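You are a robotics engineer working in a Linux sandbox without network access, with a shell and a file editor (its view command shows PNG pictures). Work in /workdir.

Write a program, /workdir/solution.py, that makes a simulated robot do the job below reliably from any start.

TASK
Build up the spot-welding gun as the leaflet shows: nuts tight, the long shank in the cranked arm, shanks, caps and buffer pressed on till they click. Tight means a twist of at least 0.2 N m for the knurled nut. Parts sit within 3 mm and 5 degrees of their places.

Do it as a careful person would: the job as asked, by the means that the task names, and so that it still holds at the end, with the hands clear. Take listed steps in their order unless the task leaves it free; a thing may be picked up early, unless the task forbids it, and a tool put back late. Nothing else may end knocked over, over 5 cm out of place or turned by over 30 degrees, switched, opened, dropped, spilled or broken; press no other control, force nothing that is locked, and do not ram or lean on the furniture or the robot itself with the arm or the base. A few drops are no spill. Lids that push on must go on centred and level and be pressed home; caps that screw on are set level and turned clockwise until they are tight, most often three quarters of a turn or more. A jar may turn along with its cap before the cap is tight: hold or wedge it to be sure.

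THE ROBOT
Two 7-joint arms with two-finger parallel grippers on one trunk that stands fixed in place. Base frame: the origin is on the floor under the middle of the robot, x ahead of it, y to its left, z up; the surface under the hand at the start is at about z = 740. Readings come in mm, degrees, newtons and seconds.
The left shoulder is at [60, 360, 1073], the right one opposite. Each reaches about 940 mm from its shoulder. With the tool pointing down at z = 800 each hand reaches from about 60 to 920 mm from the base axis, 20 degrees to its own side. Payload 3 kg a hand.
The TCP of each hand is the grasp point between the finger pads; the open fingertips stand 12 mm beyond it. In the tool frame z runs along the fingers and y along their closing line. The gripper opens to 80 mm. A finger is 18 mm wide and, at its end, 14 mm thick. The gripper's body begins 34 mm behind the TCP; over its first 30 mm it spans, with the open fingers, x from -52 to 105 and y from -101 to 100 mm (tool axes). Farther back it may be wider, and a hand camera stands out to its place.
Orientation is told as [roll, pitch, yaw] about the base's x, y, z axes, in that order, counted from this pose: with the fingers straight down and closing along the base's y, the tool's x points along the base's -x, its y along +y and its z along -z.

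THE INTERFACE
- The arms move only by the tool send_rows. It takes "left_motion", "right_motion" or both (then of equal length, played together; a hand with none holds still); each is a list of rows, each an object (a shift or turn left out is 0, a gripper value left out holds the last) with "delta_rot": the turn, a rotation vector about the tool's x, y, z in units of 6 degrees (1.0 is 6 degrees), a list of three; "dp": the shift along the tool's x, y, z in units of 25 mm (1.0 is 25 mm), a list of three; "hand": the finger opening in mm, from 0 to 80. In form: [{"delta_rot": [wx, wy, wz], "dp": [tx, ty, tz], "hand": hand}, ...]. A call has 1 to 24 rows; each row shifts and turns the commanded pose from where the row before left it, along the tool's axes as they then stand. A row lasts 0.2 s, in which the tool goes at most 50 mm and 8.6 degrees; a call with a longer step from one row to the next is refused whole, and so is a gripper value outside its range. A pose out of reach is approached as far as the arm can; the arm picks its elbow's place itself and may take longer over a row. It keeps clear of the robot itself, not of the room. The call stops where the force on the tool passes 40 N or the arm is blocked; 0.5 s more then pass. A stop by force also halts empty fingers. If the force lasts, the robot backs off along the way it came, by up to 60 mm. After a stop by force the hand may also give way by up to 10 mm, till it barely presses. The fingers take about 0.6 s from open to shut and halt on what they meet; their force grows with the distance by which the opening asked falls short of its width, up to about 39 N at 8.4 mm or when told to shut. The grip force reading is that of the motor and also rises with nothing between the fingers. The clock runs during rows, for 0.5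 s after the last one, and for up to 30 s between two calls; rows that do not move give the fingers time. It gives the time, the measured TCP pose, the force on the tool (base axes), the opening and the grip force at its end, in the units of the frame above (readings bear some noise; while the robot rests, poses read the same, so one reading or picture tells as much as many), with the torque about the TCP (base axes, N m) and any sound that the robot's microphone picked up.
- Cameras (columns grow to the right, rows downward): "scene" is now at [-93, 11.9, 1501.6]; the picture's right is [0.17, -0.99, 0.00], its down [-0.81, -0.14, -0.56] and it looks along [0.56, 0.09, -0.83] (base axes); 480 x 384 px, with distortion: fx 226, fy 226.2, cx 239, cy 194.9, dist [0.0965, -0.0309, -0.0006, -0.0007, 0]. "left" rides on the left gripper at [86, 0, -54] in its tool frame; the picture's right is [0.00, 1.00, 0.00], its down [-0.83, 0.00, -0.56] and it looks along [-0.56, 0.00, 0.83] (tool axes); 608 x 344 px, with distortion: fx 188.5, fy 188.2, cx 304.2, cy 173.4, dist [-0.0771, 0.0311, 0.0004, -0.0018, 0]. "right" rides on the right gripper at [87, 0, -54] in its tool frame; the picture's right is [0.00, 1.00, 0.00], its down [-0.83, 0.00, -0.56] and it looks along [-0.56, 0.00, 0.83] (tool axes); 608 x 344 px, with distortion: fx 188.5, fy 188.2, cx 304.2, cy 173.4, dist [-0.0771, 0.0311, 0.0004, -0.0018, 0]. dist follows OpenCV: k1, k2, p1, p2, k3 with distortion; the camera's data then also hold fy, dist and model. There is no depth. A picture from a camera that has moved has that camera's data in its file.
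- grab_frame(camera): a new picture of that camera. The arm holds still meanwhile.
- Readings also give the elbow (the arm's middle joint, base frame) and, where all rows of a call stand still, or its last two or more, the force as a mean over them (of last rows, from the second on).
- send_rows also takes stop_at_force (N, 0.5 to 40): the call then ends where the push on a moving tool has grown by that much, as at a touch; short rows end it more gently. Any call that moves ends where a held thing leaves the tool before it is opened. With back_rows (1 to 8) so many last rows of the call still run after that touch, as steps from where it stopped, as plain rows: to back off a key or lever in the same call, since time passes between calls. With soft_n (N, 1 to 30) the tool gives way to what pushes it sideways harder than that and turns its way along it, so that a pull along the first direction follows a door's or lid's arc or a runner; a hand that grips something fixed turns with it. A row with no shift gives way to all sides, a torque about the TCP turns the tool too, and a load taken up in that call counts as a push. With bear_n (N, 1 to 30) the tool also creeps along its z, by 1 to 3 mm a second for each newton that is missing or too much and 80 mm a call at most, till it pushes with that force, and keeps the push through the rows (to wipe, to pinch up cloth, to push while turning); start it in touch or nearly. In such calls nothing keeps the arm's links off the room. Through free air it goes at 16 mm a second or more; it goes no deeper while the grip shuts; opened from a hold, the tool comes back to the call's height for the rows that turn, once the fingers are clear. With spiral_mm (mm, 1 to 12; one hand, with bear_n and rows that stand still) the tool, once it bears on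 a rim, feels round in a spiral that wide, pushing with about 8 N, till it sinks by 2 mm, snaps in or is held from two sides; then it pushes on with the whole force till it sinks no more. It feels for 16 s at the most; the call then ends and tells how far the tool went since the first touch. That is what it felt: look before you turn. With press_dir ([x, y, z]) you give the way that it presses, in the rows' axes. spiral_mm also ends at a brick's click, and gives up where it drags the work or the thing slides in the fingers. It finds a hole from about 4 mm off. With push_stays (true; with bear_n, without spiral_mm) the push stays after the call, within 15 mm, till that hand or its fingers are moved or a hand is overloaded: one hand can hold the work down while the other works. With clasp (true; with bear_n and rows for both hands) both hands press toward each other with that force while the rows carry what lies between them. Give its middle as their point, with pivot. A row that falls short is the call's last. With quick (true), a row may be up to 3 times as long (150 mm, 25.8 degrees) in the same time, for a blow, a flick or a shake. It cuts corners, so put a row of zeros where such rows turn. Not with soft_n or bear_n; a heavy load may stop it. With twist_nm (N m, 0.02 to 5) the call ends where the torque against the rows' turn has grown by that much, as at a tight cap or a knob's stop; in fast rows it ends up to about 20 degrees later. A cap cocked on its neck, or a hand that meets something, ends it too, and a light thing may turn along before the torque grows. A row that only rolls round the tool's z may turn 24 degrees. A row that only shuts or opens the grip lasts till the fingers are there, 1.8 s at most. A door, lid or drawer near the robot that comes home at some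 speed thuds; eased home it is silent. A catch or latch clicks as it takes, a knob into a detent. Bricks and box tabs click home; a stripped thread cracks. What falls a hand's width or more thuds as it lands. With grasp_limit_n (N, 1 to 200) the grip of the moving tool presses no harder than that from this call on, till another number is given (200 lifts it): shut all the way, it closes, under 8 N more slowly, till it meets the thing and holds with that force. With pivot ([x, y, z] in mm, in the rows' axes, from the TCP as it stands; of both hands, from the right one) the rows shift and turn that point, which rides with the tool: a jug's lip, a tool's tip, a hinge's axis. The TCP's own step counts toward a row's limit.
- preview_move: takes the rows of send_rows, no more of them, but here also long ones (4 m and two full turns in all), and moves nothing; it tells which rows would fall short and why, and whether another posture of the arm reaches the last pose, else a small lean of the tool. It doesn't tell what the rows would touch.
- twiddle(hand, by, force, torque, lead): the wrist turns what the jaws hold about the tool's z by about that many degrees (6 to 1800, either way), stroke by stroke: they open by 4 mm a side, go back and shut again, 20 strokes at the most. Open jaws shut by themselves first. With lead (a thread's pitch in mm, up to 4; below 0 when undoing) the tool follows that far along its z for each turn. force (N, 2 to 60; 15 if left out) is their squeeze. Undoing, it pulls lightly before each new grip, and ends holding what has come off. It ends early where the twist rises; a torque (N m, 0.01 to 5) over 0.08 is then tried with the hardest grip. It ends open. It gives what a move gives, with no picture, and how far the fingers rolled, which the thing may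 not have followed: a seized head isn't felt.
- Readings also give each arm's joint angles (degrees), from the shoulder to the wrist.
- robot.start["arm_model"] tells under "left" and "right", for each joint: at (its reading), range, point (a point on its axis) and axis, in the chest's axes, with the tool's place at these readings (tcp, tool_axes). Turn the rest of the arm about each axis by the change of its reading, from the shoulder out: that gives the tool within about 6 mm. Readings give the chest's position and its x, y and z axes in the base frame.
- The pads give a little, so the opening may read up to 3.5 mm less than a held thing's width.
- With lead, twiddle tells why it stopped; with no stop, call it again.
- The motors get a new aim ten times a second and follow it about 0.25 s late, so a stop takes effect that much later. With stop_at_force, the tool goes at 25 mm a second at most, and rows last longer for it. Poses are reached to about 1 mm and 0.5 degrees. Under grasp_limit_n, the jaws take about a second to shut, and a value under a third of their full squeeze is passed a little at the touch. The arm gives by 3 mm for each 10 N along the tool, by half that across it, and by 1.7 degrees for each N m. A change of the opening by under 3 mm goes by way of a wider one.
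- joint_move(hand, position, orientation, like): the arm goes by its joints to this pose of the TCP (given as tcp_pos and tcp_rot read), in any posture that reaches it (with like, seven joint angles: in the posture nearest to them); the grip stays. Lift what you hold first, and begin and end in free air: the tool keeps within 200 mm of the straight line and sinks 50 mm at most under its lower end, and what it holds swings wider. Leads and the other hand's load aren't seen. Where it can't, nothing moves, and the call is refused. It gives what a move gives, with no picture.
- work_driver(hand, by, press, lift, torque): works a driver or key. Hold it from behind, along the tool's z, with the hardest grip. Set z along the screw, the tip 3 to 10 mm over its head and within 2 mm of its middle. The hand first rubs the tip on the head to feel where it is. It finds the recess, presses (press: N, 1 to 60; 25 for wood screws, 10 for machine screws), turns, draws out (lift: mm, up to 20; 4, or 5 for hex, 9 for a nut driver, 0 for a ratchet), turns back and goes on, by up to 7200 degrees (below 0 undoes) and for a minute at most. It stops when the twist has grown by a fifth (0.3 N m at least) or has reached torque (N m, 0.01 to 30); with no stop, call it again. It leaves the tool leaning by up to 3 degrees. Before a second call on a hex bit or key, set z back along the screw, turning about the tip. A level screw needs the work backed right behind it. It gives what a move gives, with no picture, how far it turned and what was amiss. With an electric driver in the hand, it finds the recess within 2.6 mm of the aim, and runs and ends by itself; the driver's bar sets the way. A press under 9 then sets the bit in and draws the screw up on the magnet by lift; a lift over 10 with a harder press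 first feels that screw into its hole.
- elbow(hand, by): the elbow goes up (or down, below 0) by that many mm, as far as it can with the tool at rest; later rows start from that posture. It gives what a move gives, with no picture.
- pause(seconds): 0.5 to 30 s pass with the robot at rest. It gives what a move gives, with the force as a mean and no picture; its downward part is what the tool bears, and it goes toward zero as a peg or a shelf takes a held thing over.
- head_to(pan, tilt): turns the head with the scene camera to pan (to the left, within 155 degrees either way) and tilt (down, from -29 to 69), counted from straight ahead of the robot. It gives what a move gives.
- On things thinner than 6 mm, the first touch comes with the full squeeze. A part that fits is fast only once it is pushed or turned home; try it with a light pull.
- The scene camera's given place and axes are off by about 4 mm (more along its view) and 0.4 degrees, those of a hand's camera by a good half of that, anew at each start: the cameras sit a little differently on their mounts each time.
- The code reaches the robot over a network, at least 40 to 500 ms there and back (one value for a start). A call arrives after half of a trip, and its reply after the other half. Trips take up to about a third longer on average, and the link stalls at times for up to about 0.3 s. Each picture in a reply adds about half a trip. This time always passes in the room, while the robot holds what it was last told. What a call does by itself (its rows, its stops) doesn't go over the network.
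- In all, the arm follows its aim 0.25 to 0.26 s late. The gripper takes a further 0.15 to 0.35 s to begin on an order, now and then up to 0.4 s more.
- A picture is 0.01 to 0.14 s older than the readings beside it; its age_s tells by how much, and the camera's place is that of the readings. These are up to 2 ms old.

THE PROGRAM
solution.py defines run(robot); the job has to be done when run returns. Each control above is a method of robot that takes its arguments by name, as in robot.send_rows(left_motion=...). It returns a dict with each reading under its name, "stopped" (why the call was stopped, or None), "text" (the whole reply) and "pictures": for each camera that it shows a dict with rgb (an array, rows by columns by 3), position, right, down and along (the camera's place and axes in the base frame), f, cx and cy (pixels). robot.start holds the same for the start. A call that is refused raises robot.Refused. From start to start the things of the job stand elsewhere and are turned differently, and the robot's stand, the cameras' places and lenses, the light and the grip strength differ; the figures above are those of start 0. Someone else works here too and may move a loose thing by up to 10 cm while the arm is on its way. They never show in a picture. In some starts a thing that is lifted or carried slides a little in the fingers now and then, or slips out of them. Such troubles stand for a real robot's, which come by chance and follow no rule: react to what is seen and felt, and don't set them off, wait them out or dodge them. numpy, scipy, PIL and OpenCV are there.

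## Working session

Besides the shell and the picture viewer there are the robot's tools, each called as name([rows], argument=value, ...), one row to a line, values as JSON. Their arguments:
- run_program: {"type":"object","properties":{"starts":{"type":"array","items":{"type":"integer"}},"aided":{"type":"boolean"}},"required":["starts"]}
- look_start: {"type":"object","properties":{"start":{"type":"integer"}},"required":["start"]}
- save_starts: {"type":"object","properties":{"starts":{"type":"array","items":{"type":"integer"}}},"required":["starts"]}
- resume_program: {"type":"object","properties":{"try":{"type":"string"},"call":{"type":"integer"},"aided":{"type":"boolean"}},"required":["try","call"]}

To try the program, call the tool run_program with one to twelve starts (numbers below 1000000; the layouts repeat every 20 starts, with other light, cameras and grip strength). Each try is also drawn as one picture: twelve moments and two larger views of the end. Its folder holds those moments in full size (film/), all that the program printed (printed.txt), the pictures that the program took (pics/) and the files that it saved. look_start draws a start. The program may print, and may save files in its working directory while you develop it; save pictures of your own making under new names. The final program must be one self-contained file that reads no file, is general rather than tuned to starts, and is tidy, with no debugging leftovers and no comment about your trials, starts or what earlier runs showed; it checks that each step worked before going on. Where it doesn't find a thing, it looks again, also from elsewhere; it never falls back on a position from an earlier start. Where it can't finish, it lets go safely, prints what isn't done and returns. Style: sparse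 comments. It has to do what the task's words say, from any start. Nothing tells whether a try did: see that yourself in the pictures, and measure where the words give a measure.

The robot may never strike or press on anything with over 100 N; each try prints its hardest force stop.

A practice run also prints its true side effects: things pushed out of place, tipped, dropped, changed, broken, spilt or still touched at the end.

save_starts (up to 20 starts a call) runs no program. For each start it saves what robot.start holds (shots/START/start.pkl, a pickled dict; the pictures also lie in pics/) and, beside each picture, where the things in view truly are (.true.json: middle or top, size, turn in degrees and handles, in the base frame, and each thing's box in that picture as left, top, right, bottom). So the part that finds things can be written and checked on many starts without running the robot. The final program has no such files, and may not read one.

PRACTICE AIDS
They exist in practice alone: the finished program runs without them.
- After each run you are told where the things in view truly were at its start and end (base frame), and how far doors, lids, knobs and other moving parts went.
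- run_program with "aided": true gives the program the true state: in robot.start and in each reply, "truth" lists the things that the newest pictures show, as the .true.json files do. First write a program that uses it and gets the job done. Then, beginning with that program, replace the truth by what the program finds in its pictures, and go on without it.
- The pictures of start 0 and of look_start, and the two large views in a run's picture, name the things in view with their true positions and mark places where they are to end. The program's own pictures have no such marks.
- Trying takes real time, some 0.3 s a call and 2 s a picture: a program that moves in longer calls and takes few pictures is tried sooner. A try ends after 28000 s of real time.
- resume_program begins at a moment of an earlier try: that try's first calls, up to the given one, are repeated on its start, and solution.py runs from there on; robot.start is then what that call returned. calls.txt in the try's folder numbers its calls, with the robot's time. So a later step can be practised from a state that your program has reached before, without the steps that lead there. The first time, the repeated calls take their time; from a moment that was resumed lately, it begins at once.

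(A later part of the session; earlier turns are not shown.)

```bash
cd /workdir; cat src/e_plan.py src/f_move.py
```

```text
# ---------------------------------------------------------------- the bench and the ways to take hold of things

def at(x, y, z, yaw=0):
    return shift(x, y, z) @ turn(Z, yaw)


def across(angle):
    return turn(Z, angle)[:3, 0]


# Where a part is pinched: the point, the closing line (None on a round part), the width there,
# how far the fingertips may go past the point, and a cost for the less handy ones.
HOLDS = {
    'straight arm': [((x, 0, 10), Y, 16, 7, abs(x + 65) / 20) for x in (-65, -50, -80, -95)],
    'clamp plate': [((x, 0, 5), Y, 24, 4, abs(x) / 12) for x in (0, -12, 12, -22, 22)] + [((0, 0, 5), X, 66, 4, 2)],
    'nut': [((0, 0, 10), None, 25.2, 6, 0), ((0, 0, 11.5), None, 25.2, 3, 2)],
    'buffer': [((0, 0, 11), None, 18, 7, 0), ((0, 0, 13), None, 18, 4, 1.5), ((0, 0, 5), None, 18, 4, 3)],
    'washer': [((0, 0, 2.4), None, 34, 2, 0)],
    'sleeve': [((0, 0, 21), None, 19.6, 8, 0), ((0, 0, 25), None, 19.6, 4, 1.5)],
    'cranked arm': [((*s * across(151)[:2], 10), across(61), 37.4 - s / 8, 7, abs(s - 48) / 10) for s in (48, 41, 56)],
    'large bush': [((0, 0, 22), None, 30, 4, 0), ((0, 0, 5), None, 17.4, 4, 2)],
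    'small bush': [((0, 0, 12), None, 20, 4, 0), ((0, 0, 2), None, 11.4, 3, 3)],
    'pin': [((0, 0, 33), None, 18, 4, 0)],
    'side plate': [((x, 0, 5), Y, 32, 4, abs(x) / 12) for x in (0, -12, 12, -24, 24)],
    'shunt': [((-87, 10.3, 7), across(46), 14, 5.5, 0), ((-76, 3.7, 7), across(70), 14, 5.5, 0.5),
              ((-94, 20.7, 7), across(22), 14, 5.5, 0.5)],
    'short shank': [((0, 0, 27), None, 16, 4, 0)],
    'long shank': [((0, 0, 33), None, 16, 4, 0)],
    'cap': [((0, 0, 11), None, 16, 4, 0)],
}
ROUND = {name for name, holds in HOLDS.items() if holds[0][1] is None}
TWO_WAY = {'clamp plate', 'side plate'}
# The tilts at which a part can lie, the handiest first.
RESTS = {'nut': (0, 90, 180), 'buffer': (0, 90, 180), 'sleeve': (0, 90), 'large bush': (0, 73, 180), 'small bush': (0, 67, 180),
         'pin': (0, 85, 180), 'short shank': (90,), 'long shank': (90,), 'cap': (90, 0, 180)}
# How far over its seat a part may be let go.
DROPS = {'washer': (0, 8, 14), 'sleeve': (0, 6), 'large bush': (3,), 'small bush': (3,), 'pin': (1,)}
PITCHES = (0, 10, -10, 18, -18, 25, -25, 32, -31, 39, -36, 45, 52)


class Part:
    def __init__(self, name, pose):
        self.name, self.shape, self.pose = name, SHAPES[name], pose
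        self.step = None
        self.just_found = False

    @property
    def centre(self):
        return apply(self.pose, self.shape.centre)

    @property
    def floor(self):
        return apply(self.pose, self.shape.points)[:, 2].min()

    @property
    def lying(self):
        return self.name in ROUND and abs(self.pose[2, 2]) < 0.8

    def overlaps(self, other):
        return any(b.shape.distance(apply(inv(b.pose) @ a.pose, [s.centre for s in a.shape.solids])).min() < 2
                   for a, b in ((self, other), (other, self)))


@functools.cache
def part_bulk(name):
    return Bulk([(s, np.eye(4)) for s in SHAPES[name].solids])


class Bench:
    def __init__(self, gun, tray, leaflet):
        self.gun, self.tray, self.leaflet = gun, tray, leaflet
        self.outline, self.parts = None, []

    def things(self, without=None):
        fixed = [(GUN, self.gun), (TRAY, self.tray), (LEAFLET, self.leaflet)]
        return fixed + [(p.shape, p.pose) for p in self.parts if p is not without]

    def loose(self, name=None):
        return [p for p in self.parts if p.step is None and name in (None, p.name)]

    def fitted(self, name):
        return next(p for p in self.parts if p.step and p.name == name)

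    def seat(self, step):
        T = (self.gun if step.host == 'gun' else self.fitted(step.host).pose) @ step.seat
        if step.name == 'shunt':
            terminal = apply(self.gun, (*STUDS['terminal'][:2], 55))
            T = at(*terminal, heading(apply(T, (*FAR_LUG, 0)) - terminal) - heading(FAR_LUG))
        return T

    def move_host(self, host, pose):
        host.pose = pose
        for part in self.parts:
            if part.step and part.step.host == host.name:
                part.pose = self.seat(part.step)

    def obstacles(self, near, reach, without=None, above=0):
        """The solids within reach of a point that stand higher than a level."""
        placed = [(s, T) for shape, T in self.things(without) for s in shape.solids
                  if norm(apply(T, s.centre) - near) < reach + s.radius and apply(T, s.points)[:, 2].max() > above]
        return Bulk(placed or [(LEAFLET.solids[0], self.leaflet)])

    def margin(self, part, T):
        """How far inside the bench's edges the part would be."""
        return -self.outline.distance(apply(T, part.shape.points)).max()

    @contextlib.contextmanager
    def supposing(self, part, pose):
        before, part.pose = part.pose, pose
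        yield
        part.pose = before


def spun_to(pose, direction):
    """The pose of a round part, turned about its own axis till its y lies toward the direction."""
    return pose @ turn(Z, heading(direction @ pose[:3, :3]) - 90)


def on_bench(shape, T, level=BENCH_LEVEL):
    return shift(0, 0, level - apply(T, shape.points)[:, 2].min()) @ T


def crowding(clearance, least=1.0):
    return np.inf if clearance < least else 4 * (max(0, 9 - clearance) / 8) ** 2


def effort(arm, T):
    strain = arm.strain(T)
    return np.inf if strain > 1 else 3 * strain ** 2


def cheapest(options, count=None):
    return sorted((o for o in options if o[0] < np.inf), key=lambda o: o[0])[:count]


class Grip:
    """One way to take a part: the tool's pose, the opening on the way in, and the part's pose in the tool."""

    def __init__(self, arm, part, pose, tool, width, cost):
        self.arm, self.part, self.tool, self.width, self.cost = arm, part, tool, width, cost
        self.held = inv(tool) @ (spun_to(pose, tool[:3, 1]) if part.name in ROUND else pose)
        self.key = arm.name, (self.held * (20, 20, 20, 0.5)).round().astype(int).tobytes()
        self.opening = self.quality = None


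def grip_poses(part, pose, point, closing):
    """The tool's poses with its fingers on either side of the point, and the cost of their lean."""
    axis = pose[:3, 2]
    if closing is not None:
        yaws = heading(pose[:3, :3] @ closing) + np.array([-90, 90])
    else:
        yaws = heading(axis) + np.array([0, 180]) if part.lying else range(0, 360, 15)
    for yaw, pitch, roll in itertools.product(yaws, PITCHES, (0, 6, -6, 11, -11) if part.lying else (0,)):
        yield turned_about(tool_pose(point, yaw, pitch), point, axis, roll), (pitch / 28) ** 2 + 0.3 * (pitch < 0) + abs(roll) / 8


def grips(arms, part):
    poses, floor = [part.pose], part.floor
    if part.name == 'sleeve' and part.lying:
        poses.append(turned_about(part.pose, part.centre, Z, 180))
    for pose, (point, closing, width, past, cost) in itertools.product(poses, HOLDS[part.name]):
        for tool, lean in grip_poses(part, pose, apply(pose, point), closing):
            corner = 9 * abs(tool[2, 0]) + (width / 2 + 18) * abs(tool[2, 1])
            depth = min(past, (tool[2, 3] - floor - 0.7 - corner) / -tool[2, 2])
            if depth > (2 if part.lying else -1):
                tool = tool @ shift(0, 0, depth - 12)
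                for arm in arms:
                    total = cost + lean + (past - depth) / 4 + effort(arm, tool) + arm.awkwardness(tool)
                    if total < np.inf:
                        yield Grip(arm, part, pose, tool, width, total)


def room_cost(around, floor, tool, width, slack):
    """The cost of the hand's nearness to other things, and the widest of the openings that is safe there."""
    best = np.inf, width + slack[-1]
    if hand_bulk(None).lowest(tool) > floor + 3:
        for extra in slack:
            cost = crowding(around.clearance(hand_bulk(round(width + extra)), tool)) + (slack[0] - extra) / 6
            best = min(best, (cost, width + extra))
            if cost < 0.5:
                break
    return best


def grip_room(around, grip):
    part = grip.part
    if part.name in ROUND and hand_bulk(round(grip.width + 2)).clearance(part_bulk(part.name), grip.held) < 0.3:
        return np.inf
    cost, grip.opening = room_cost(around, part.floor, grip.tool, grip.width, (14, 9, 5))
    return cost


def free_grips(bench, arms, part):
    """The grips that have room, with their costs, roughly the best first."""
    around = bench.obstacles(part.centre, 260, part, part.floor + 1)
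    for grip in sorted(grips(arms, part), key=lambda g: g.cost):
        cost = grip.cost + grip_room(around, grip)
        if cost < np.inf:
            yield cost, grip


def best_way_in(grip, held, target, around):
    """The cost of bringing the held part to its place, the part's pose there, and how far over it to let go."""
    name, options, best = grip.part.name, [], (np.inf, None, 0)
    for spin in range(0, 360, 15) if name in ROUND else (0, 180) if name in TWO_WAY else (0,):
        tool = target @ turn(Z, spin) @ inv(held)
        lean = angle_between(tool[:3, 2], -Z)
        if lean < 70 and abs(tool[2, 1]) < 0.55:
            options.append((effort(grip.arm, tool) + (lean / 40) ** 2 + 6 * abs(tool[2, 1]) + grip.arm.awkwardness(tool), tool))
    for (cost, tool), drop in itertools.product(cheapest(options), DROPS.get(name, (0,))):
        if cost + drop / 8 < best[0]:
            cost += drop / 8 + room_cost(around, BENCH_LEVEL, shift(0, 0, drop + 2) @ tool, grip.width, (7,))[0] / 2
            if cost < best[0]:
                best = cost, tool @ held, drop
    return best


def plan_direct(bench, arms, part, target, bound=np.inf):
    """The cost of the best grip that both lifts the part and brings it to the target, and that grip."""
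    here = bench.obstacles(part.centre, 260, part, part.floor + 1)
    there = bench.obstacles(target[:3, 3], 330, part)
    ways, best = {}, (bound, None)
    for grip in sorted(grips(arms, part), key=lambda g: g.cost):
        if grip.cost >= best[0]:
            break
        if grip.key not in ways:
            ways[grip.key] = best_way_in(grip, grip.held, target, there)[0]
        if grip.cost + ways[grip.key] < best[0]:
            best = min(best, (grip.cost + ways[grip.key] + grip_room(here, grip), grip), key=lambda o: o[0])
    return best if best[1] else (np.inf, None)


def set_downs(name, width, held):
    """How the held part can be set on the bench: the cost, its pose when let go, and the pose it comes to rest in."""
    shape, options = SHAPES[name], []
    for rank, rest in enumerate(RESTS.get(name, (0,))[:2]):
        leeway = 0 if name not in ROUND or (name, rest) == ('pin', 0) else 32 if rest else 18
        for side, off in itertools.product((1, -1), range(-leeway, leeway + 1, 2)):
            T = on_bench(shape, turn(Y, side * (rest + off)) @ shift(-shape.centre))
            tool = T @ inv(held)
            body = hand_bulk(None).lowest(tool) - BENCH_LEVEL
            if body > 3.5 and hand_bulk(round(width + 8)).lowest(tool) > BENCH_LEVEL + 0.3:
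                cost = 9 * rank + (off / 12) ** 2 + crowding(body) / 2 + 2 * (1 + tool[2, 2])
                options.append((cost, T, on_bench(shape, turn(Y, side * rest) @ shift(-shape.centre))))
    return cheapest(options, 1)


def free_spots(bench, arms, part, near):
    P = level_grid(200, 900, -600, 800, BENCH_LEVEL + 4, 25).reshape(-1, 3)
    room = np.min([shape.distance(apply(inv(T), P)) for shape, T in bench.things(part)] + [-bench.outline.distance(P)], 0)
    need = min(part.shape.radius, 50) + 22
    options = [(sum(min(effort(arm, tool_pose(p)), 4) for arm in arms) + norm(p - near) / 250 + 4 * need / r, p)
               for p, r in zip(P, room) if r > need]
    spots = []
    for _, p in cheapest(options):
        if all(norm(p - q) > 45 for q in spots):
            spots.append(p)
    return [p * (1, 1, 0) for p in spots]


def best_set_down(bench, arms, grip, held, target, onward):
    """A free spot for the held part: the cost, its pose when let go and at rest. onward() rates the pose at rest."""
    part, options = grip.part, []
    around = bench.obstacles(target[:3, 3], 2000, part)
    for cost, T, rest in set_downs(part.name, grip.width, held):
        for rank, spot in enumerate(free_spots(bench, arms, part, target[:3, 3])):
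            placings = [at(*spot, yaw) for yaw in range(0, 360, 30)]
            placings = cheapest((effort(grip.arm, S @ T @ inv(held)) + grip.arm.awkwardness(S @ T @ inv(held)), S) for S in placings)
            roomy = [(c, S) for c, S in placings if bench.margin(part, S @ T) > 18 and around.clearance(part_bulk(part.name), S @ T) > 15
                     and around.clearance(hand_bulk(round(grip.width + 14)), S @ T @ inv(held)) > 8]
            for c, S in roomy[:1] if part.name in ROUND and rest[2, 2] > 0.9 else roomy[::3]:
                with bench.supposing(part, S @ rest):
                    options.append((cost + c + rank / 10 + onward(), S @ T, S @ rest))
            if len(cheapest(options)) >= 4 or len(options) > 24:
                break
    return min(options + [(np.inf, None, None)], key=lambda o: o[0])


def anywhere(bench, arms, grip):
    """A pose for the held part on a free spot, with the hand upright."""
    tools = [tool_pose(spot, yaw) for spot in free_spots(bench, arms, grip.part, grip.arm.pose[:3, 3])[:5] for yaw in range(0, 360, 30)]
    around = bench.obstacles(tools[0][:3, 3], 2000, grip.part)
    poses = [on_bench(grip.part.shape, tool @ grip.held) for tool in tools]
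    return min(poses, key=lambda T: effort(grip.arm, T @ inv(grip.held)) + max(0, 12 - bench.margin(grip.part, T))
               + max(0, 12 - around.clearance(part_bulk(grip.part.name), T))
               + max(0, 8 - around.clearance(hand_bulk(round(grip.width + 14)), T @ inv(grip.held))))


def grip_cost(bench, arms, part):
    return min([cost for cost, _ in itertools.islice(free_grips(bench, arms, part), 6)] + [np.inf])


def onward_cost(bench, arms, part, target):
    """What it takes to go on from where the part lies; one on its side may have to be stood up first."""
    cost = plan_direct(bench, arms, part, target, 20)[0]
    return min(cost, 14 + grip_cost(bench, arms, part)) if part.lying else cost


def plan_relay(bench, arms, part, target):
    """The cost of the best grip for setting the part down the right way up and in easier reach, and that grip."""
    seen, options = {}, []
    for cost, grip in free_grips(bench, arms, part):
        if grip.key not in seen:
            seen[grip.key] = set_downs(part.name, grip.width, grip.held)
        options += [(cost + way[0], cost, grip) for way in seen[grip.key]]
    for _, cost, grip in cheapest(options, 3):
        cost += best_set_down(bench, arms, grip, grip.held, target, lambda: onward_cost(bench, arms, part, target))[0]
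        if cost < np.inf:
            return cost, grip
    return np.inf, None


def plan_drag(bench, arms, part, target):
    """For a part that lies too tight for the fingers: the cost, arm, tool pose and shift to slide it out by a fingertip."""
    around = bench.obstacles(part.centre, 420, part, part.floor + 1)
    point = apply(part.pose, HOLDS[part.name][0][0]) if part.name not in ROUND else part.centre
    top = 200 - min(s.entry(apply(inv(part.pose), point + (6, 0, 200)), -part.pose[2:3, :3])[0] for s in part.shape.solids) + point[2]
    presses = []
    for arm, yaw, pitch in itertools.product(arms, range(0, 360, 15), (0, 12, -12, 22, -22, 32)):
        tool = tool_pose((*point[:2], top + 9 * abs(np.sin(np.radians(pitch)))), yaw, pitch) @ shift(0, 0, -12)
        cost = effort(arm, tool) + arm.awkwardness(tool) + (pitch / 20) ** 2
        if cost < np.inf:
            presses.append((cost + room_cost(around, part.floor, tool, 0, (2,))[0], arm, tool))
    ways = heading(part.pose[:3, 2]) + np.array([0, 180]) if part.lying else range(0, 360, 30)
    start, options = min(around.clearance(part_bulk(part.name), part.pose), 8), []
    for way in ways:
        usable = cheapest(presses, 25)
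        for length in range(15, 211, 15):
            move = shift(length * across(way))
            usable = [(c, arm, tool) for c, arm, tool in usable
                      if arm.strain(move @ tool) < 1 and around.clearance(hand_bulk(2), move @ tool) > 1]
            room = around.clearance(part_bulk(part.name), move @ part.pose)
            if not usable or room < start - 1.5 or bench.margin(part, move @ part.pose) < 15:
                break
            if length % 30 == 0:
                with bench.supposing(part, move @ part.pose):
                    cost = grip_cost(bench, arms, part)
                options.append((usable[0][0] + cost + length / 60 + crowding(room / 2, -5), *usable[0][1:], move))
                if cost < 1.5:
                    break
    return min(options + [(np.inf,)], key=lambda o: o[0])


def at_height(T, z):
    return shift(0, 0, z - T[2, 3]) @ T


def route(bench, arm, goal, gap):
    """A way up, round and down to the goal that keeps the hand and its load clear of everything."""
    start, load = arm.aim, arm.load
    around = bench.obstacles(goal[:3, 3], 2000, load and load.part)
    moving = [(s, np.eye(4)) for s in finger_solids(gap) + HAND_BODY]
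    moving = Bulk(moving + ([(s, load.held) for s in load.part.shape.solids] if load else []))
    best = -np.inf, None
    for height, inward in sorted(itertools.product((70, 100, 135, 170, 230, 320, 400), (0, 60, 120, -60)),
                                 key=lambda o: o[0] + 1.5 * abs(o[1])):
        A, B = (at_height(T, max(T[2, 3], BENCH_LEVEL + height)) for T in (start, goal))
        swing = eased(arm.arc(A, B, inward), 42)
        room = min(min(around.clearance(moving, T), moving.lowest(T) - BENCH_LEVEL - 15) for T in [A] + swing)
        room -= 100 * max(0, max(map(arm.strain, swing)) - max(0.9, arm.strain(start), arm.strain(goal)))
        if room > best[0]:
            rise = straight(start, A, 30) if A[2, 3] > start[2, 3] + 1 else []
            sink = straight(B, goal, 30) if B[2, 3] > goal[2, 3] + 1 else []
            best = room, rise + swing + sink
        if room > 18:
            break
    return best[1]


def vantage(bench, arm, point, distance, swing=0):
    """The cost and pose for a look at a point, from the shoulder's side or swung round from there."""
    wish = heading(point - arm.shoulder) + swing
    options = []
    for turned, pitch, farther in itertools.product(range(-180, 180, 30), (0, 15, 30), (0, 50)):
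        T = tool_pose(point, wish + turned, pitch) @ shift(-CAMERA - (distance + farther) * SIGHT)
        options.append((2 * effort(arm, T) + abs(turned) / 60 + pitch / 20 + farther / 40, T))
    around = bench.obstacles(point, 500)
    for cost, T in sorted(options, key=lambda o: o[0]):
        if cost < np.inf and around.clearance(hand_bulk(80), T) > 20:
            eye = apply(T, CAMERA)
            if not GUN.blocks(apply(inv(bench.gun), eye), apply(inv(bench.gun), [point + 12 * Z]))[0] or point[2] > BENCH_LEVEL + 30:
                return cost, T
    return np.inf, None
```

```bash
cd /workdir; cat src/g_find.py src/h_parts.py src/k_steps.py
```

```text
# ---------------------------------------------------------------- finding things

HUES = {'red': (0, 13), 'copper': (37, 13), 'brass': (76, 13), 'green': (137, 22)}


def ramp(v, low, high):
    return np.clip((v - low) / (high - low), 0, 1)


def bench_colour(views):
    P = level_grid(300, 850, -450, 700, BENCH_LEVEL, 10).reshape(-1, 3)
    colours = np.vstack([v.sample(v.project(P[v.sees(P)])) for v in views if v.sees(P).any()])
    blueness = np.log(colours[:, 2] + 4) - np.log(colours[:, 0] + 4)
    return np.median(colours[blueness > np.percentile(blueness, 60)], 0)


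def paint_maps(view, paints):
    """How well each pixel matches each paint, with the bench's blue as the white balance."""
    r, g, b = np.log((view.img + 4) / (view.balance + 4).astype(np.float32)).transpose(2, 0, 1)
    light, u, v = (r + g + b) / 3, r - g - 0.14, g - b - 0.135
    strength, hue = ramp(np.hypot(u, v), 0.12, 0.26), np.degrees(np.arctan2(v, u))
    blue = ramp(-(u + v) * 0.707, 0.05, 0.13) * (1 - ramp(np.abs(u - v), 0.12, 0.25))
    neutral = (1 - blue) * (1 - strength)
    maps = {'bench': blue, 'steel': neutral, 'grey': neutral, 'black': neutral * ramp(-light, -0.1, 0.15),
            'white': neutral * ramp(light, 0.3, 0.6), 'silver': neutral * ramp(light, -0.1, 0.3)}
    if 'grey' in paints and view.expected is not None:
        shaded = ramp(cv2.dilate(light, np.ones((31, 31))) - light, 0.2, 0.45)
        maps['grey'] = neutral * np.where(view.expected == PAINTS.index('bench'), 1, shaded)
    for paint in set(paints) & set(HUES):
        maps[paint] = strength * np.exp(-0.5 * (wrap(hue - HUES[paint][0]) / HUES[paint][1]) ** 4)
    return np.dstack([maps[paint] for paint in paints]).astype(np.float32)


def probe_search(views, probes, poses):
    """The pose at which groups of points (paint, weight, points) fall best on their paints."""
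    total = np.zeros(len(poses))
    for view in views:
        maps = paint_maps(view, [paint for paint, _, _ in probes])
        placed = inv(view.T) @ poses
        for k, (_, weight, P) in enumerate(probes):
            uv = view.pixels((P @ placed[:, :3, :3].transpose(0, 2, 1) + placed[:, None, :3, 3]).astype(np.float32))
            total += weight * np.where(view.holds(uv), view.sample(uv, maps[..., k].copy()), 0.3).mean(1)
    return poses[total.argmax()]


def pose_grid(centre, reach, step, turns):
    offsets = level_grid(-reach[0], reach[0], -reach[1], reach[1], 0, step).reshape(-1, 3)
    poses = np.repeat([centre @ turn(Z, a) for a in turns], len(offsets), 0)
    poses[:, :3, 3] += np.tile(offsets, (len(turns), 1))
    return poses


def rim(x0, x1, y0, y1, z=0, spacing=25):
    return outline_mark([(x0, y0, z), (x1, y0, z), (x1, y1, z), (x0, y1, z)], spacing)[0]


def leaflet_points(u, t):
    return np.array([(a, 162 * b, 263 * b) for a in u for b in t])


GUN_PROBES = [('steel', 1, rim(-138, 160, -114, 79, 9)), ('bench', 1, rim(-156, 180, -133, 98)),
              ('copper', 0.4, np.array([(x, -100, 35) for x in range(-30, 75, 12)] + [(x, -54, 55) for x in (32, 55, 75)]))]
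TRAY_PROBES = [('white', 1, rim(-88, 88, -87, 87, 8)), ('white', -1, rim(-104, 104, -103, 103, 4)),
               ('copper', 0.3, np.array([(x, y, 16) for x in CRADLES for y in (-65, -57)]))]
LEAFLET_PROBES = [('white', 1, np.vstack([leaflet_points(range(-200, 201, 25), [0.02]),
                                          leaflet_points((-205, 205), np.arange(0.05, 1, 0.1))])),
                  ('white', -1, np.vstack([leaflet_points(range(-200, 201, 25), [-0.04]),
                                           leaflet_points((-224, 224), np.arange(0.05, 1, 0.1))]))]


def coarse_pose(views, probes, guess, reach, turns):
    T = probe_search(views, probes, pose_grid(guess, reach, 12, range(-turns, turns + 1, 6)))
    return probe_search(views, probes, pose_grid(T, (12, 12), 3, np.arange(-6, 6.1, 1.5)))


def find_fixtures(views):
    gun = coarse_pose(views, GUN_PROBES, at(620, 100, BENCH_LEVEL, -90), (300, 300), 24)
    tray = coarse_pose(views, TRAY_PROBES, gun @ shift(330, 0, 0), (200, 180), 30)
    leaflet = coarse_pose(views, LEAFLET_PROBES, gun @ shift(-40, 160, 0), (90, 200), 24)
    return gun, tray, leaflet


def calibrate(views, gun, tray, reaches=(8, 6, 4, 3, 2)):
    """Fits the camera's seat on the hand together with the poses of gun and tray."""
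    def poses(x):
        return twist(x[:6]), gun @ at(*x[6:10]), tray @ at(x[10], x[11], x[8], x[12])

    def scene(x):
        mount, gun, tray = poses(x)
        return [(v, v.given @ mount, shape, T) for v in views for shape, T in ((GUN, gun), (TRAY, tray))]

    mount, gun, tray = poses(align(scene, (2, 2, 3, 0.2, 0.2, 0.2, 9, 9, 0.3, 3, 9, 9, 3), reaches))
    for view in views:
        view.T = view.given @ mount
    return mount, gun, tray


def closer_pose(views, probes, T):
    return probe_search(views, probes, pose_grid(T, (28, 28), 4, range(-6, 7, 2)))


def best_of_neighbours(views, shape, T):
    """Guards against a fit that has caught on edges which run beside the right ones."""
    poses = [fit(views, shape, T @ shift(x, y, 0), (3, 3, 0, 0, 0, 1), (3, 2, 1.5)) for x in (-5, 0, 5) for y in (-5, 0, 5)]
    return max(poses, key=lambda T: edge_score(views, shape, T)[0])


# The paints in front of which each paint does not show.
HIDDEN_BY = {'copper': ['copper'], 'brass': ['brass'], 'red': ['red'], 'green': ['green'], 'black': ['black', 'grey'],
             'grey': ['grey', 'black', 'silver', 'steel'], 'silver': ['grey', 'silver', 'steel', 'white']}
BORES = {'sleeve': 6, 'washer': 6, 'large bush': 6, 'small bush': 4.2, 'nut': 4.2}
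CELL = 4


def paints_of(shape):
    return sorted({s.paint for s in shape.solids} & set(HIDDEN_BY))


def evidence(view, paints):
    """For each paint and pixel: whether it shows, and whether it could be told from the known things there."""
    telling = [~np.isin(view.expected, [PAINTS.index(p) for p in HIDDEN_BY[paint] + [None]]) for paint in paints]
    telling = np.dstack([cv2.erode(t.astype(np.float32), np.ones((5, 5))) for t in telling])
    return paint_maps(view, paints), telling


def bench_outline(views):
    """The bench top, as a solid over all the ground that the pictures show in its colour."""
    P = level_grid(100, 1200, -800, 1000, BENCH_LEVEL, 8)
    votes = np.zeros(P.shape[:2], np.float32)
    for view in views:
        ok = view.sees(P.reshape(-1, 3)).reshape(votes.shape) & (norm(P - view.eye) < 600)
        votes[ok] += view.sample(view.project(P[ok]), paint_maps(view, ['bench'])[..., 0]) - 0.5
    solid = cv2.morphologyEx((votes > 0.2).astype(np.uint8), cv2.MORPH_OPEN, np.ones((4, 4)))
    _, labels, stats, _ = cv2.connectedComponentsWithStats(solid)
    return Solid(prism(P[np.isin(labels, np.flatnonzero(stats[1:, 4] > 400) + 1)][:, :2], 0, 2000), edges=False)


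class Volume:
    """Cells of the space over the bench, each with the pictures' agreement that a paint is there."""

    def __init__(self, views, paints, outline, centre, reach, height):
        low = np.maximum(centre - reach, outline.points.min(0))
        high = np.minimum(centre + reach, outline.points.max(0))
        ground = level_grid(low[0], high[0], low[1], high[1], BENCH_LEVEL + CELL / 2, CELL)
        self.size = (*ground.shape[:2], height // CELL)
        self.P = (ground[:, :, None] + CELL * np.outer(range(self.size[2]), Z)).reshape(-1, 3).astype(np.float32)
        over_bench = np.repeat(outline.distance(ground) < 0, self.size[2])
        doubt, weight = np.zeros((2, len(paints), len(self.P)), np.float32)
        for view in views:
            index = np.flatnonzero(over_bench & (norm(self.P - view.eye.astype(np.float32)) < 400))
            uv, distance = view.project(self.P[index]), norm(self.P[index] - view.eye)
            ok = view.holds(uv) & (distance < view.sample(uv, view.depth) + 2)
            index, uv, nearness = index[ok], uv[ok], (200 / distance[ok]) ** 2
            shows, telling = evidence(view, paints)
            for k in range(len(paints)):
                w = view.sample(uv, telling[..., k].copy()) * nearness
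                doubt[k, index] += w * (1 - view.sample(uv, shows[..., k].copy()))
                weight[k, index] += w
        self.cells = dict(zip(paints, np.exp(-3 * doubt / (weight + 1e-3)) * weight / (weight + 0.1)))

    def remove(self, part):
        ground = self.P[::self.size[2]] * (1, 1, 0)
        distance = np.min([part.shape.distance(apply(inv(part.pose), ground + z * Z)) for z in (part.floor + 4, part.centre[2])], 0)
        for cells in self.cells.values():
            cells[np.repeat(distance < 7, self.size[2])] = 0

    def matches(self, name, rotation):
        """The scores and places at which the part, so turned, fills cells of its paints and has none around it."""
        groups = template(name, rotation)
        paint, inside, _ = groups[0]
        anchor = inside[norm(inside - inside.mean(0)).argmin()]
        strides = np.array([self.size[1] * self.size[2], self.size[2], 1])
        index = np.flatnonzero(self.cells[paint] > 0.4)
        level = index % self.size[2] - anchor[2]
        ok = (level >= 0) & (level + max(g[1][:, 2].max() for g in groups) < self.size[2])
        index, score = index[ok], -0.01 * level[ok]
        for paint, inside, around in groups:
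            for probes, weight in ((inside, 1), (around, -1)):
                score += weight / len(groups) * self.cells[paint].take(index[:, None] + (probes - anchor) @ strides, mode='clip').mean(1)
        return score, self.P[index] - CELL * (anchor + Z / 2)


def standing(name, rotation):
    """The part's pose, so turned, with its middle over the origin and its lowest point at zero."""
    shape, T = SHAPES[name], turn(Z, rotation[1]) @ turn(X, rotation[0])
    return shift(*-apply(T, shape.centre)[:2], -apply(T, shape.points)[:, 2].min()) @ T


@functools.cache
def template(name, rotation):
    shape, T = SHAPES[name], standing(name, rotation)
    corners = apply(T, shape.points) / CELL
    low, high = np.floor(corners.min(0) - (2, 2, 0)).astype(int), np.ceil(corners.max(0) + (3, 3, 0)).astype(int)
    cells = np.indices(high - low).reshape(3, -1).T + low
    P = apply(inv(T), (cells + Z / 2) * CELL)
    distances = np.array([s.distance(P) for s in shape.solids])
    groups = []
    for paint in paints_of(shape):
        own = distances[[s.paint == paint for s in shape.solids]].min(0)
        inside = cells[(own < 0.5) & (norm(P[:, :2]) >= BORES.get(name, 0))]
        around = cells[(own < 8) & (distances.min(0) > 3.5) & (cells[:, 2] >= inside[:, 2].min()) & (cells[:, 2] <= inside[:, 2].max())]
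        groups.append((paint, *(np.random.default_rng(0).permutation(c)[:70] for c in (inside, around))))
    return groups


def rotations(name):
    if name not in ROUND:
        return [(0, yaw) for yaw in range(0, 180 if name in TWO_WAY else 360, 5)]
    return [(tilt, yaw) for tilt in RESTS.get(name, (0,)) for yaw in (range(0, 360, 20) if tilt % 180 else (0,))]


def candidates(volume, name, count):
    """The likeliest poses of a part: for each of a few places, the best of each way to lie there."""
    found = []
    for rotation in rotations(name):
        score, places = volume.matches(name, rotation)
        for _ in range(count):
            if len(score) and score.max() > 0.15:
                k = score.argmax()
                found.append((score[k], rotation, places[k]))
                score[norm((places - places[k])[:, :2]) < 18] = 0
    found.sort(key=lambda f: -f[0])
    for _ in range(count):
        here = [f for f in found if norm((f[2] - found[0][2])[:2]) < 18]
        found = found and [f for f in found if norm((f[2] - found[0][2])[:2]) >= 18]
        taken = []
        for score, (tilt, yaw), place in here:
            alike = [y for t, y in taken if t == tilt]
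            if score > here[0][0] - 0.3 and len(alike) < 2 and all(abs(wrap(y - yaw)) > 70 for y in alike):
                taken.append((tilt, yaw))
                yield shift(place) @ standing(name, (tilt, yaw))


def rested(shape, T, things):
    """The pose brought onto each surface under the part that is near enough to bear it."""
    floor, under = apply(T, shape.points)[:, 2].min(), apply(T, shape.centre)
    levels = set()
    for other, pose in things:
        for solid in other.solids:
            top = apply(pose, solid.points)[:, 2].max()
            if abs(top - floor) < 10 and solid.distance(apply(inv(pose), [(*under[:2], top - 0.5)]))[0] < 0:
                levels.add(round(top, 1))
    levels = levels or [BENCH_LEVEL if floor < BENCH_LEVEL + 10 else floor]
    return [shift(0, 0, level - floor) @ T for level in levels]


def nearest_views(views, point, count):
    seeing = [v for v in views if v.sees((point + 10 * unit(v.eye - point))[None], border=8)[0]]
    return sorted(seeing, key=lambda v: norm(v.eye - point))[:count]


def paint_score(views, shape, T):
    """The share of the part's outline with its paint on the inside, less that with the paint outside too."""
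    paints, total, count = paints_of(shape), 6.0, 12.0
    for view in views:
        uv = [view.project(apply(T, s.points)) for s in shape.solids]
        low = np.clip(np.vstack(uv).min(0).astype(int) - 8, 0, view.size)
        high = np.clip(np.vstack(uv).max(0).astype(int) + 9, 0, view.size)
        if (high - low).min() < 8:
            continue
        window = view.window(low, high)
        shows, telling = evidence(window, paints)
        in_sight = window.depth > norm(apply(T, shape.centre) - view.eye) - shape.radius / 3
        masks = np.zeros((len(uv), *in_sight.shape), np.uint8)
        for mask, points in zip(masks, uv):
            cv2.fillConvexPoly(mask, cv2.convexHull(((points - low) * 8).astype(np.int32)), 1, shift=3)
        whole = cv2.dilate(masks.max(0), np.ones((3, 3)))
        for k, paint in enumerate(paints):
            own = masks[[s.paint == paint for s in shape.solids]].max(0)
            inside = cv2.erode(own, np.ones((3, 3))) * telling[..., k] * in_sight
            outside = cv2.dilate(own, np.ones((11, 11))) * (1 - whole) * telling[..., k] * in_sight
            total += (inside * shows[..., k]).sum()
            count += inside.sum() + (outside * shows[..., k]).sum()
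    return total / count


def match(views, shape, T):
    return np.sqrt(edge_score(views, shape, T)[0]) * paint_score(views, shape, T)


def refined(views, name, T, doubt):
    """The pose that fits the pictures best near T, and how well it fits."""
    shape = SHAPES[name]
    upright = name in ROUND and abs(T[2, 2]) > 0.95
    spread = (doubt, doubt, 0.3, 0, 0, 0 if upright else doubt * 90 / shape.radius)
    T = fit(views, shape, T, spread, (5, 3, 2, 1.5) if doubt > 2 else (2.5, 1.5, 1.5))
    return T, match(views, shape, T)


def sightings(volume, views, things, name, count):
    found = []
    for T in [T for guess in candidates(volume, name, count) for T in rested(SHAPES[name], guess, things)]:
        near = nearest_views(views, apply(T, SHAPES[name].centre), 4)
        if near:
            part = Part(name, T)
            part.pose, quality = refined(near, name, T, 3)
            found.append((quality + 0.05 * (T[2, 2] > 0.99), part))
    return found


def identify(bench, views, names, centre, reach, height=48, sure=0):
    """Looks for the named parts among what the bench's known things do not explain; the surest go first."""
    for view in views:
        view.expect(bench.things())
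    paints = sorted({paint for name in names for paint in paints_of(SHAPES[name])})
    volume = Volume(views, paints, bench.outline, centre, reach, height)
    names, parts = list(names), []
    for least, large in ((0.5, True), (0.7, False), (0.6, False), (0.52, False), (0.42, True), (0.45, False)):
        found = [f for name in set(names) if (name not in ROUND) == large and least >= sure
                 for f in sightings(volume, views, bench.things(), name, 1 if large else names.count(name) + 2)]
        for quality, part in sorted(found, key=lambda f: -f[0]):
            if quality > least and part.name in names and not any(part.overlaps(other) for other in parts):
                part.pose = refined(nearest_views(views, part.centre, 7), part.name, part.pose, 3)[0]
                parts.append(part)
                names.remove(part.name)
                volume.remove(part)
    return parts


# ---------------------------------------------------------------- the leaflet's steps

# The part, what it sits on, its pose there, how far it slides on, and how it is made fast.
Step = collections.namedtuple('Step', 'name host seat slide fixing', defaults=[None])
FIXED_SOCKET = shift(-167, -3.3, 10) @ turn(X, -90)
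MOVING_SOCKET = shift(-173, 39.3, 10) @ turn(X, 90)
STEPS = [
    Step('straight arm', 'gun', at(-6, -100, 35), 46),
    Step('clamp plate', 'gun', at(-6, -100, 55), 26),
    Step('nut', 'gun', at(-6, -100, 65), 16, 'screw'),
    Step('buffer', 'gun', at(*PEG, 34.5), 13, 'click'),
    Step('washer', 'gun', at(0, 0, 30), 56),
    Step('sleeve', 'gun', at(64, 0, 30), 56),
    Step('cranked arm', 'gun', at(0, 0, 35), 51),
    Step('large bush', 'gun', at(0, 0, 35), 51),
    Step('small bush', 'cranked arm', at(*LINK, 10), 10),
    Step('pin', 'cranked arm', at(*LINK, -4), 28),
    Step('side plate', 'gun', at(32, 0, 60), 26),
    Step('nut', 'gun', at(0, 0, 70), 16, 'screw'),
    Step('nut', 'gun', at(64, 0, 70), 16, 'screw'),
    Step('shunt', 'cranked arm', at(38, -54, 20), 20),
    Step('nut', 'gun', at(38, -54, 59.2), 16, 'screw'),
    Step('nut', 'cranked arm', at(*CRANK_STUD, 24.2), 16, 'screw'),
    Step('short shank', 'straight arm', FIXED_SOCKET, 15.3, 'click'),
    Step('long shank', 'cranked arm', MOVING_SOCKET, 15.3, 'click'),
    Step('cap', 'straight arm', FIXED_SOCKET @ shift(0, 0, 29.9), 7.5, 'click'),
    Step('cap', 'cranked arm', MOVING_SOCKET @ shift(0, 0, 43.9), 7.5, 'click'),
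]
KIT = [step.name for step in STEPS]


def choose(bench, arms, parts, target):
    """What to do next to bring one of the parts to the target: ('fit' or 'relay', grip), ('drag', part, ...) or None."""
    best = np.inf, None
    for part in sorted(parts, key=lambda p: -p.pose[2, 2] * 500 + norm(p.centre - target[:3, 3])):
        cost, grip = plan_direct(bench, arms, part, target, best[0] - 0.5)
        if grip:
            best = cost, ('fit', grip)
    for part in parts:
        if best[0] > 9:
            cost, grip = plan_relay(bench, arms, part, target)
            best = min(best, (cost + 4, ('relay', grip)), key=lambda o: o[0])
        if best[0] > 9 and (part.lying or part.name not in ROUND) and grip_cost(bench, arms, part) > 6:
            cost, *drag = plan_drag(bench, arms, part, target)
            best = min(best, (cost + 6 + 9 * part.lying, ('drag', part, *drag)), key=lambda o: o[0])
    return best
```

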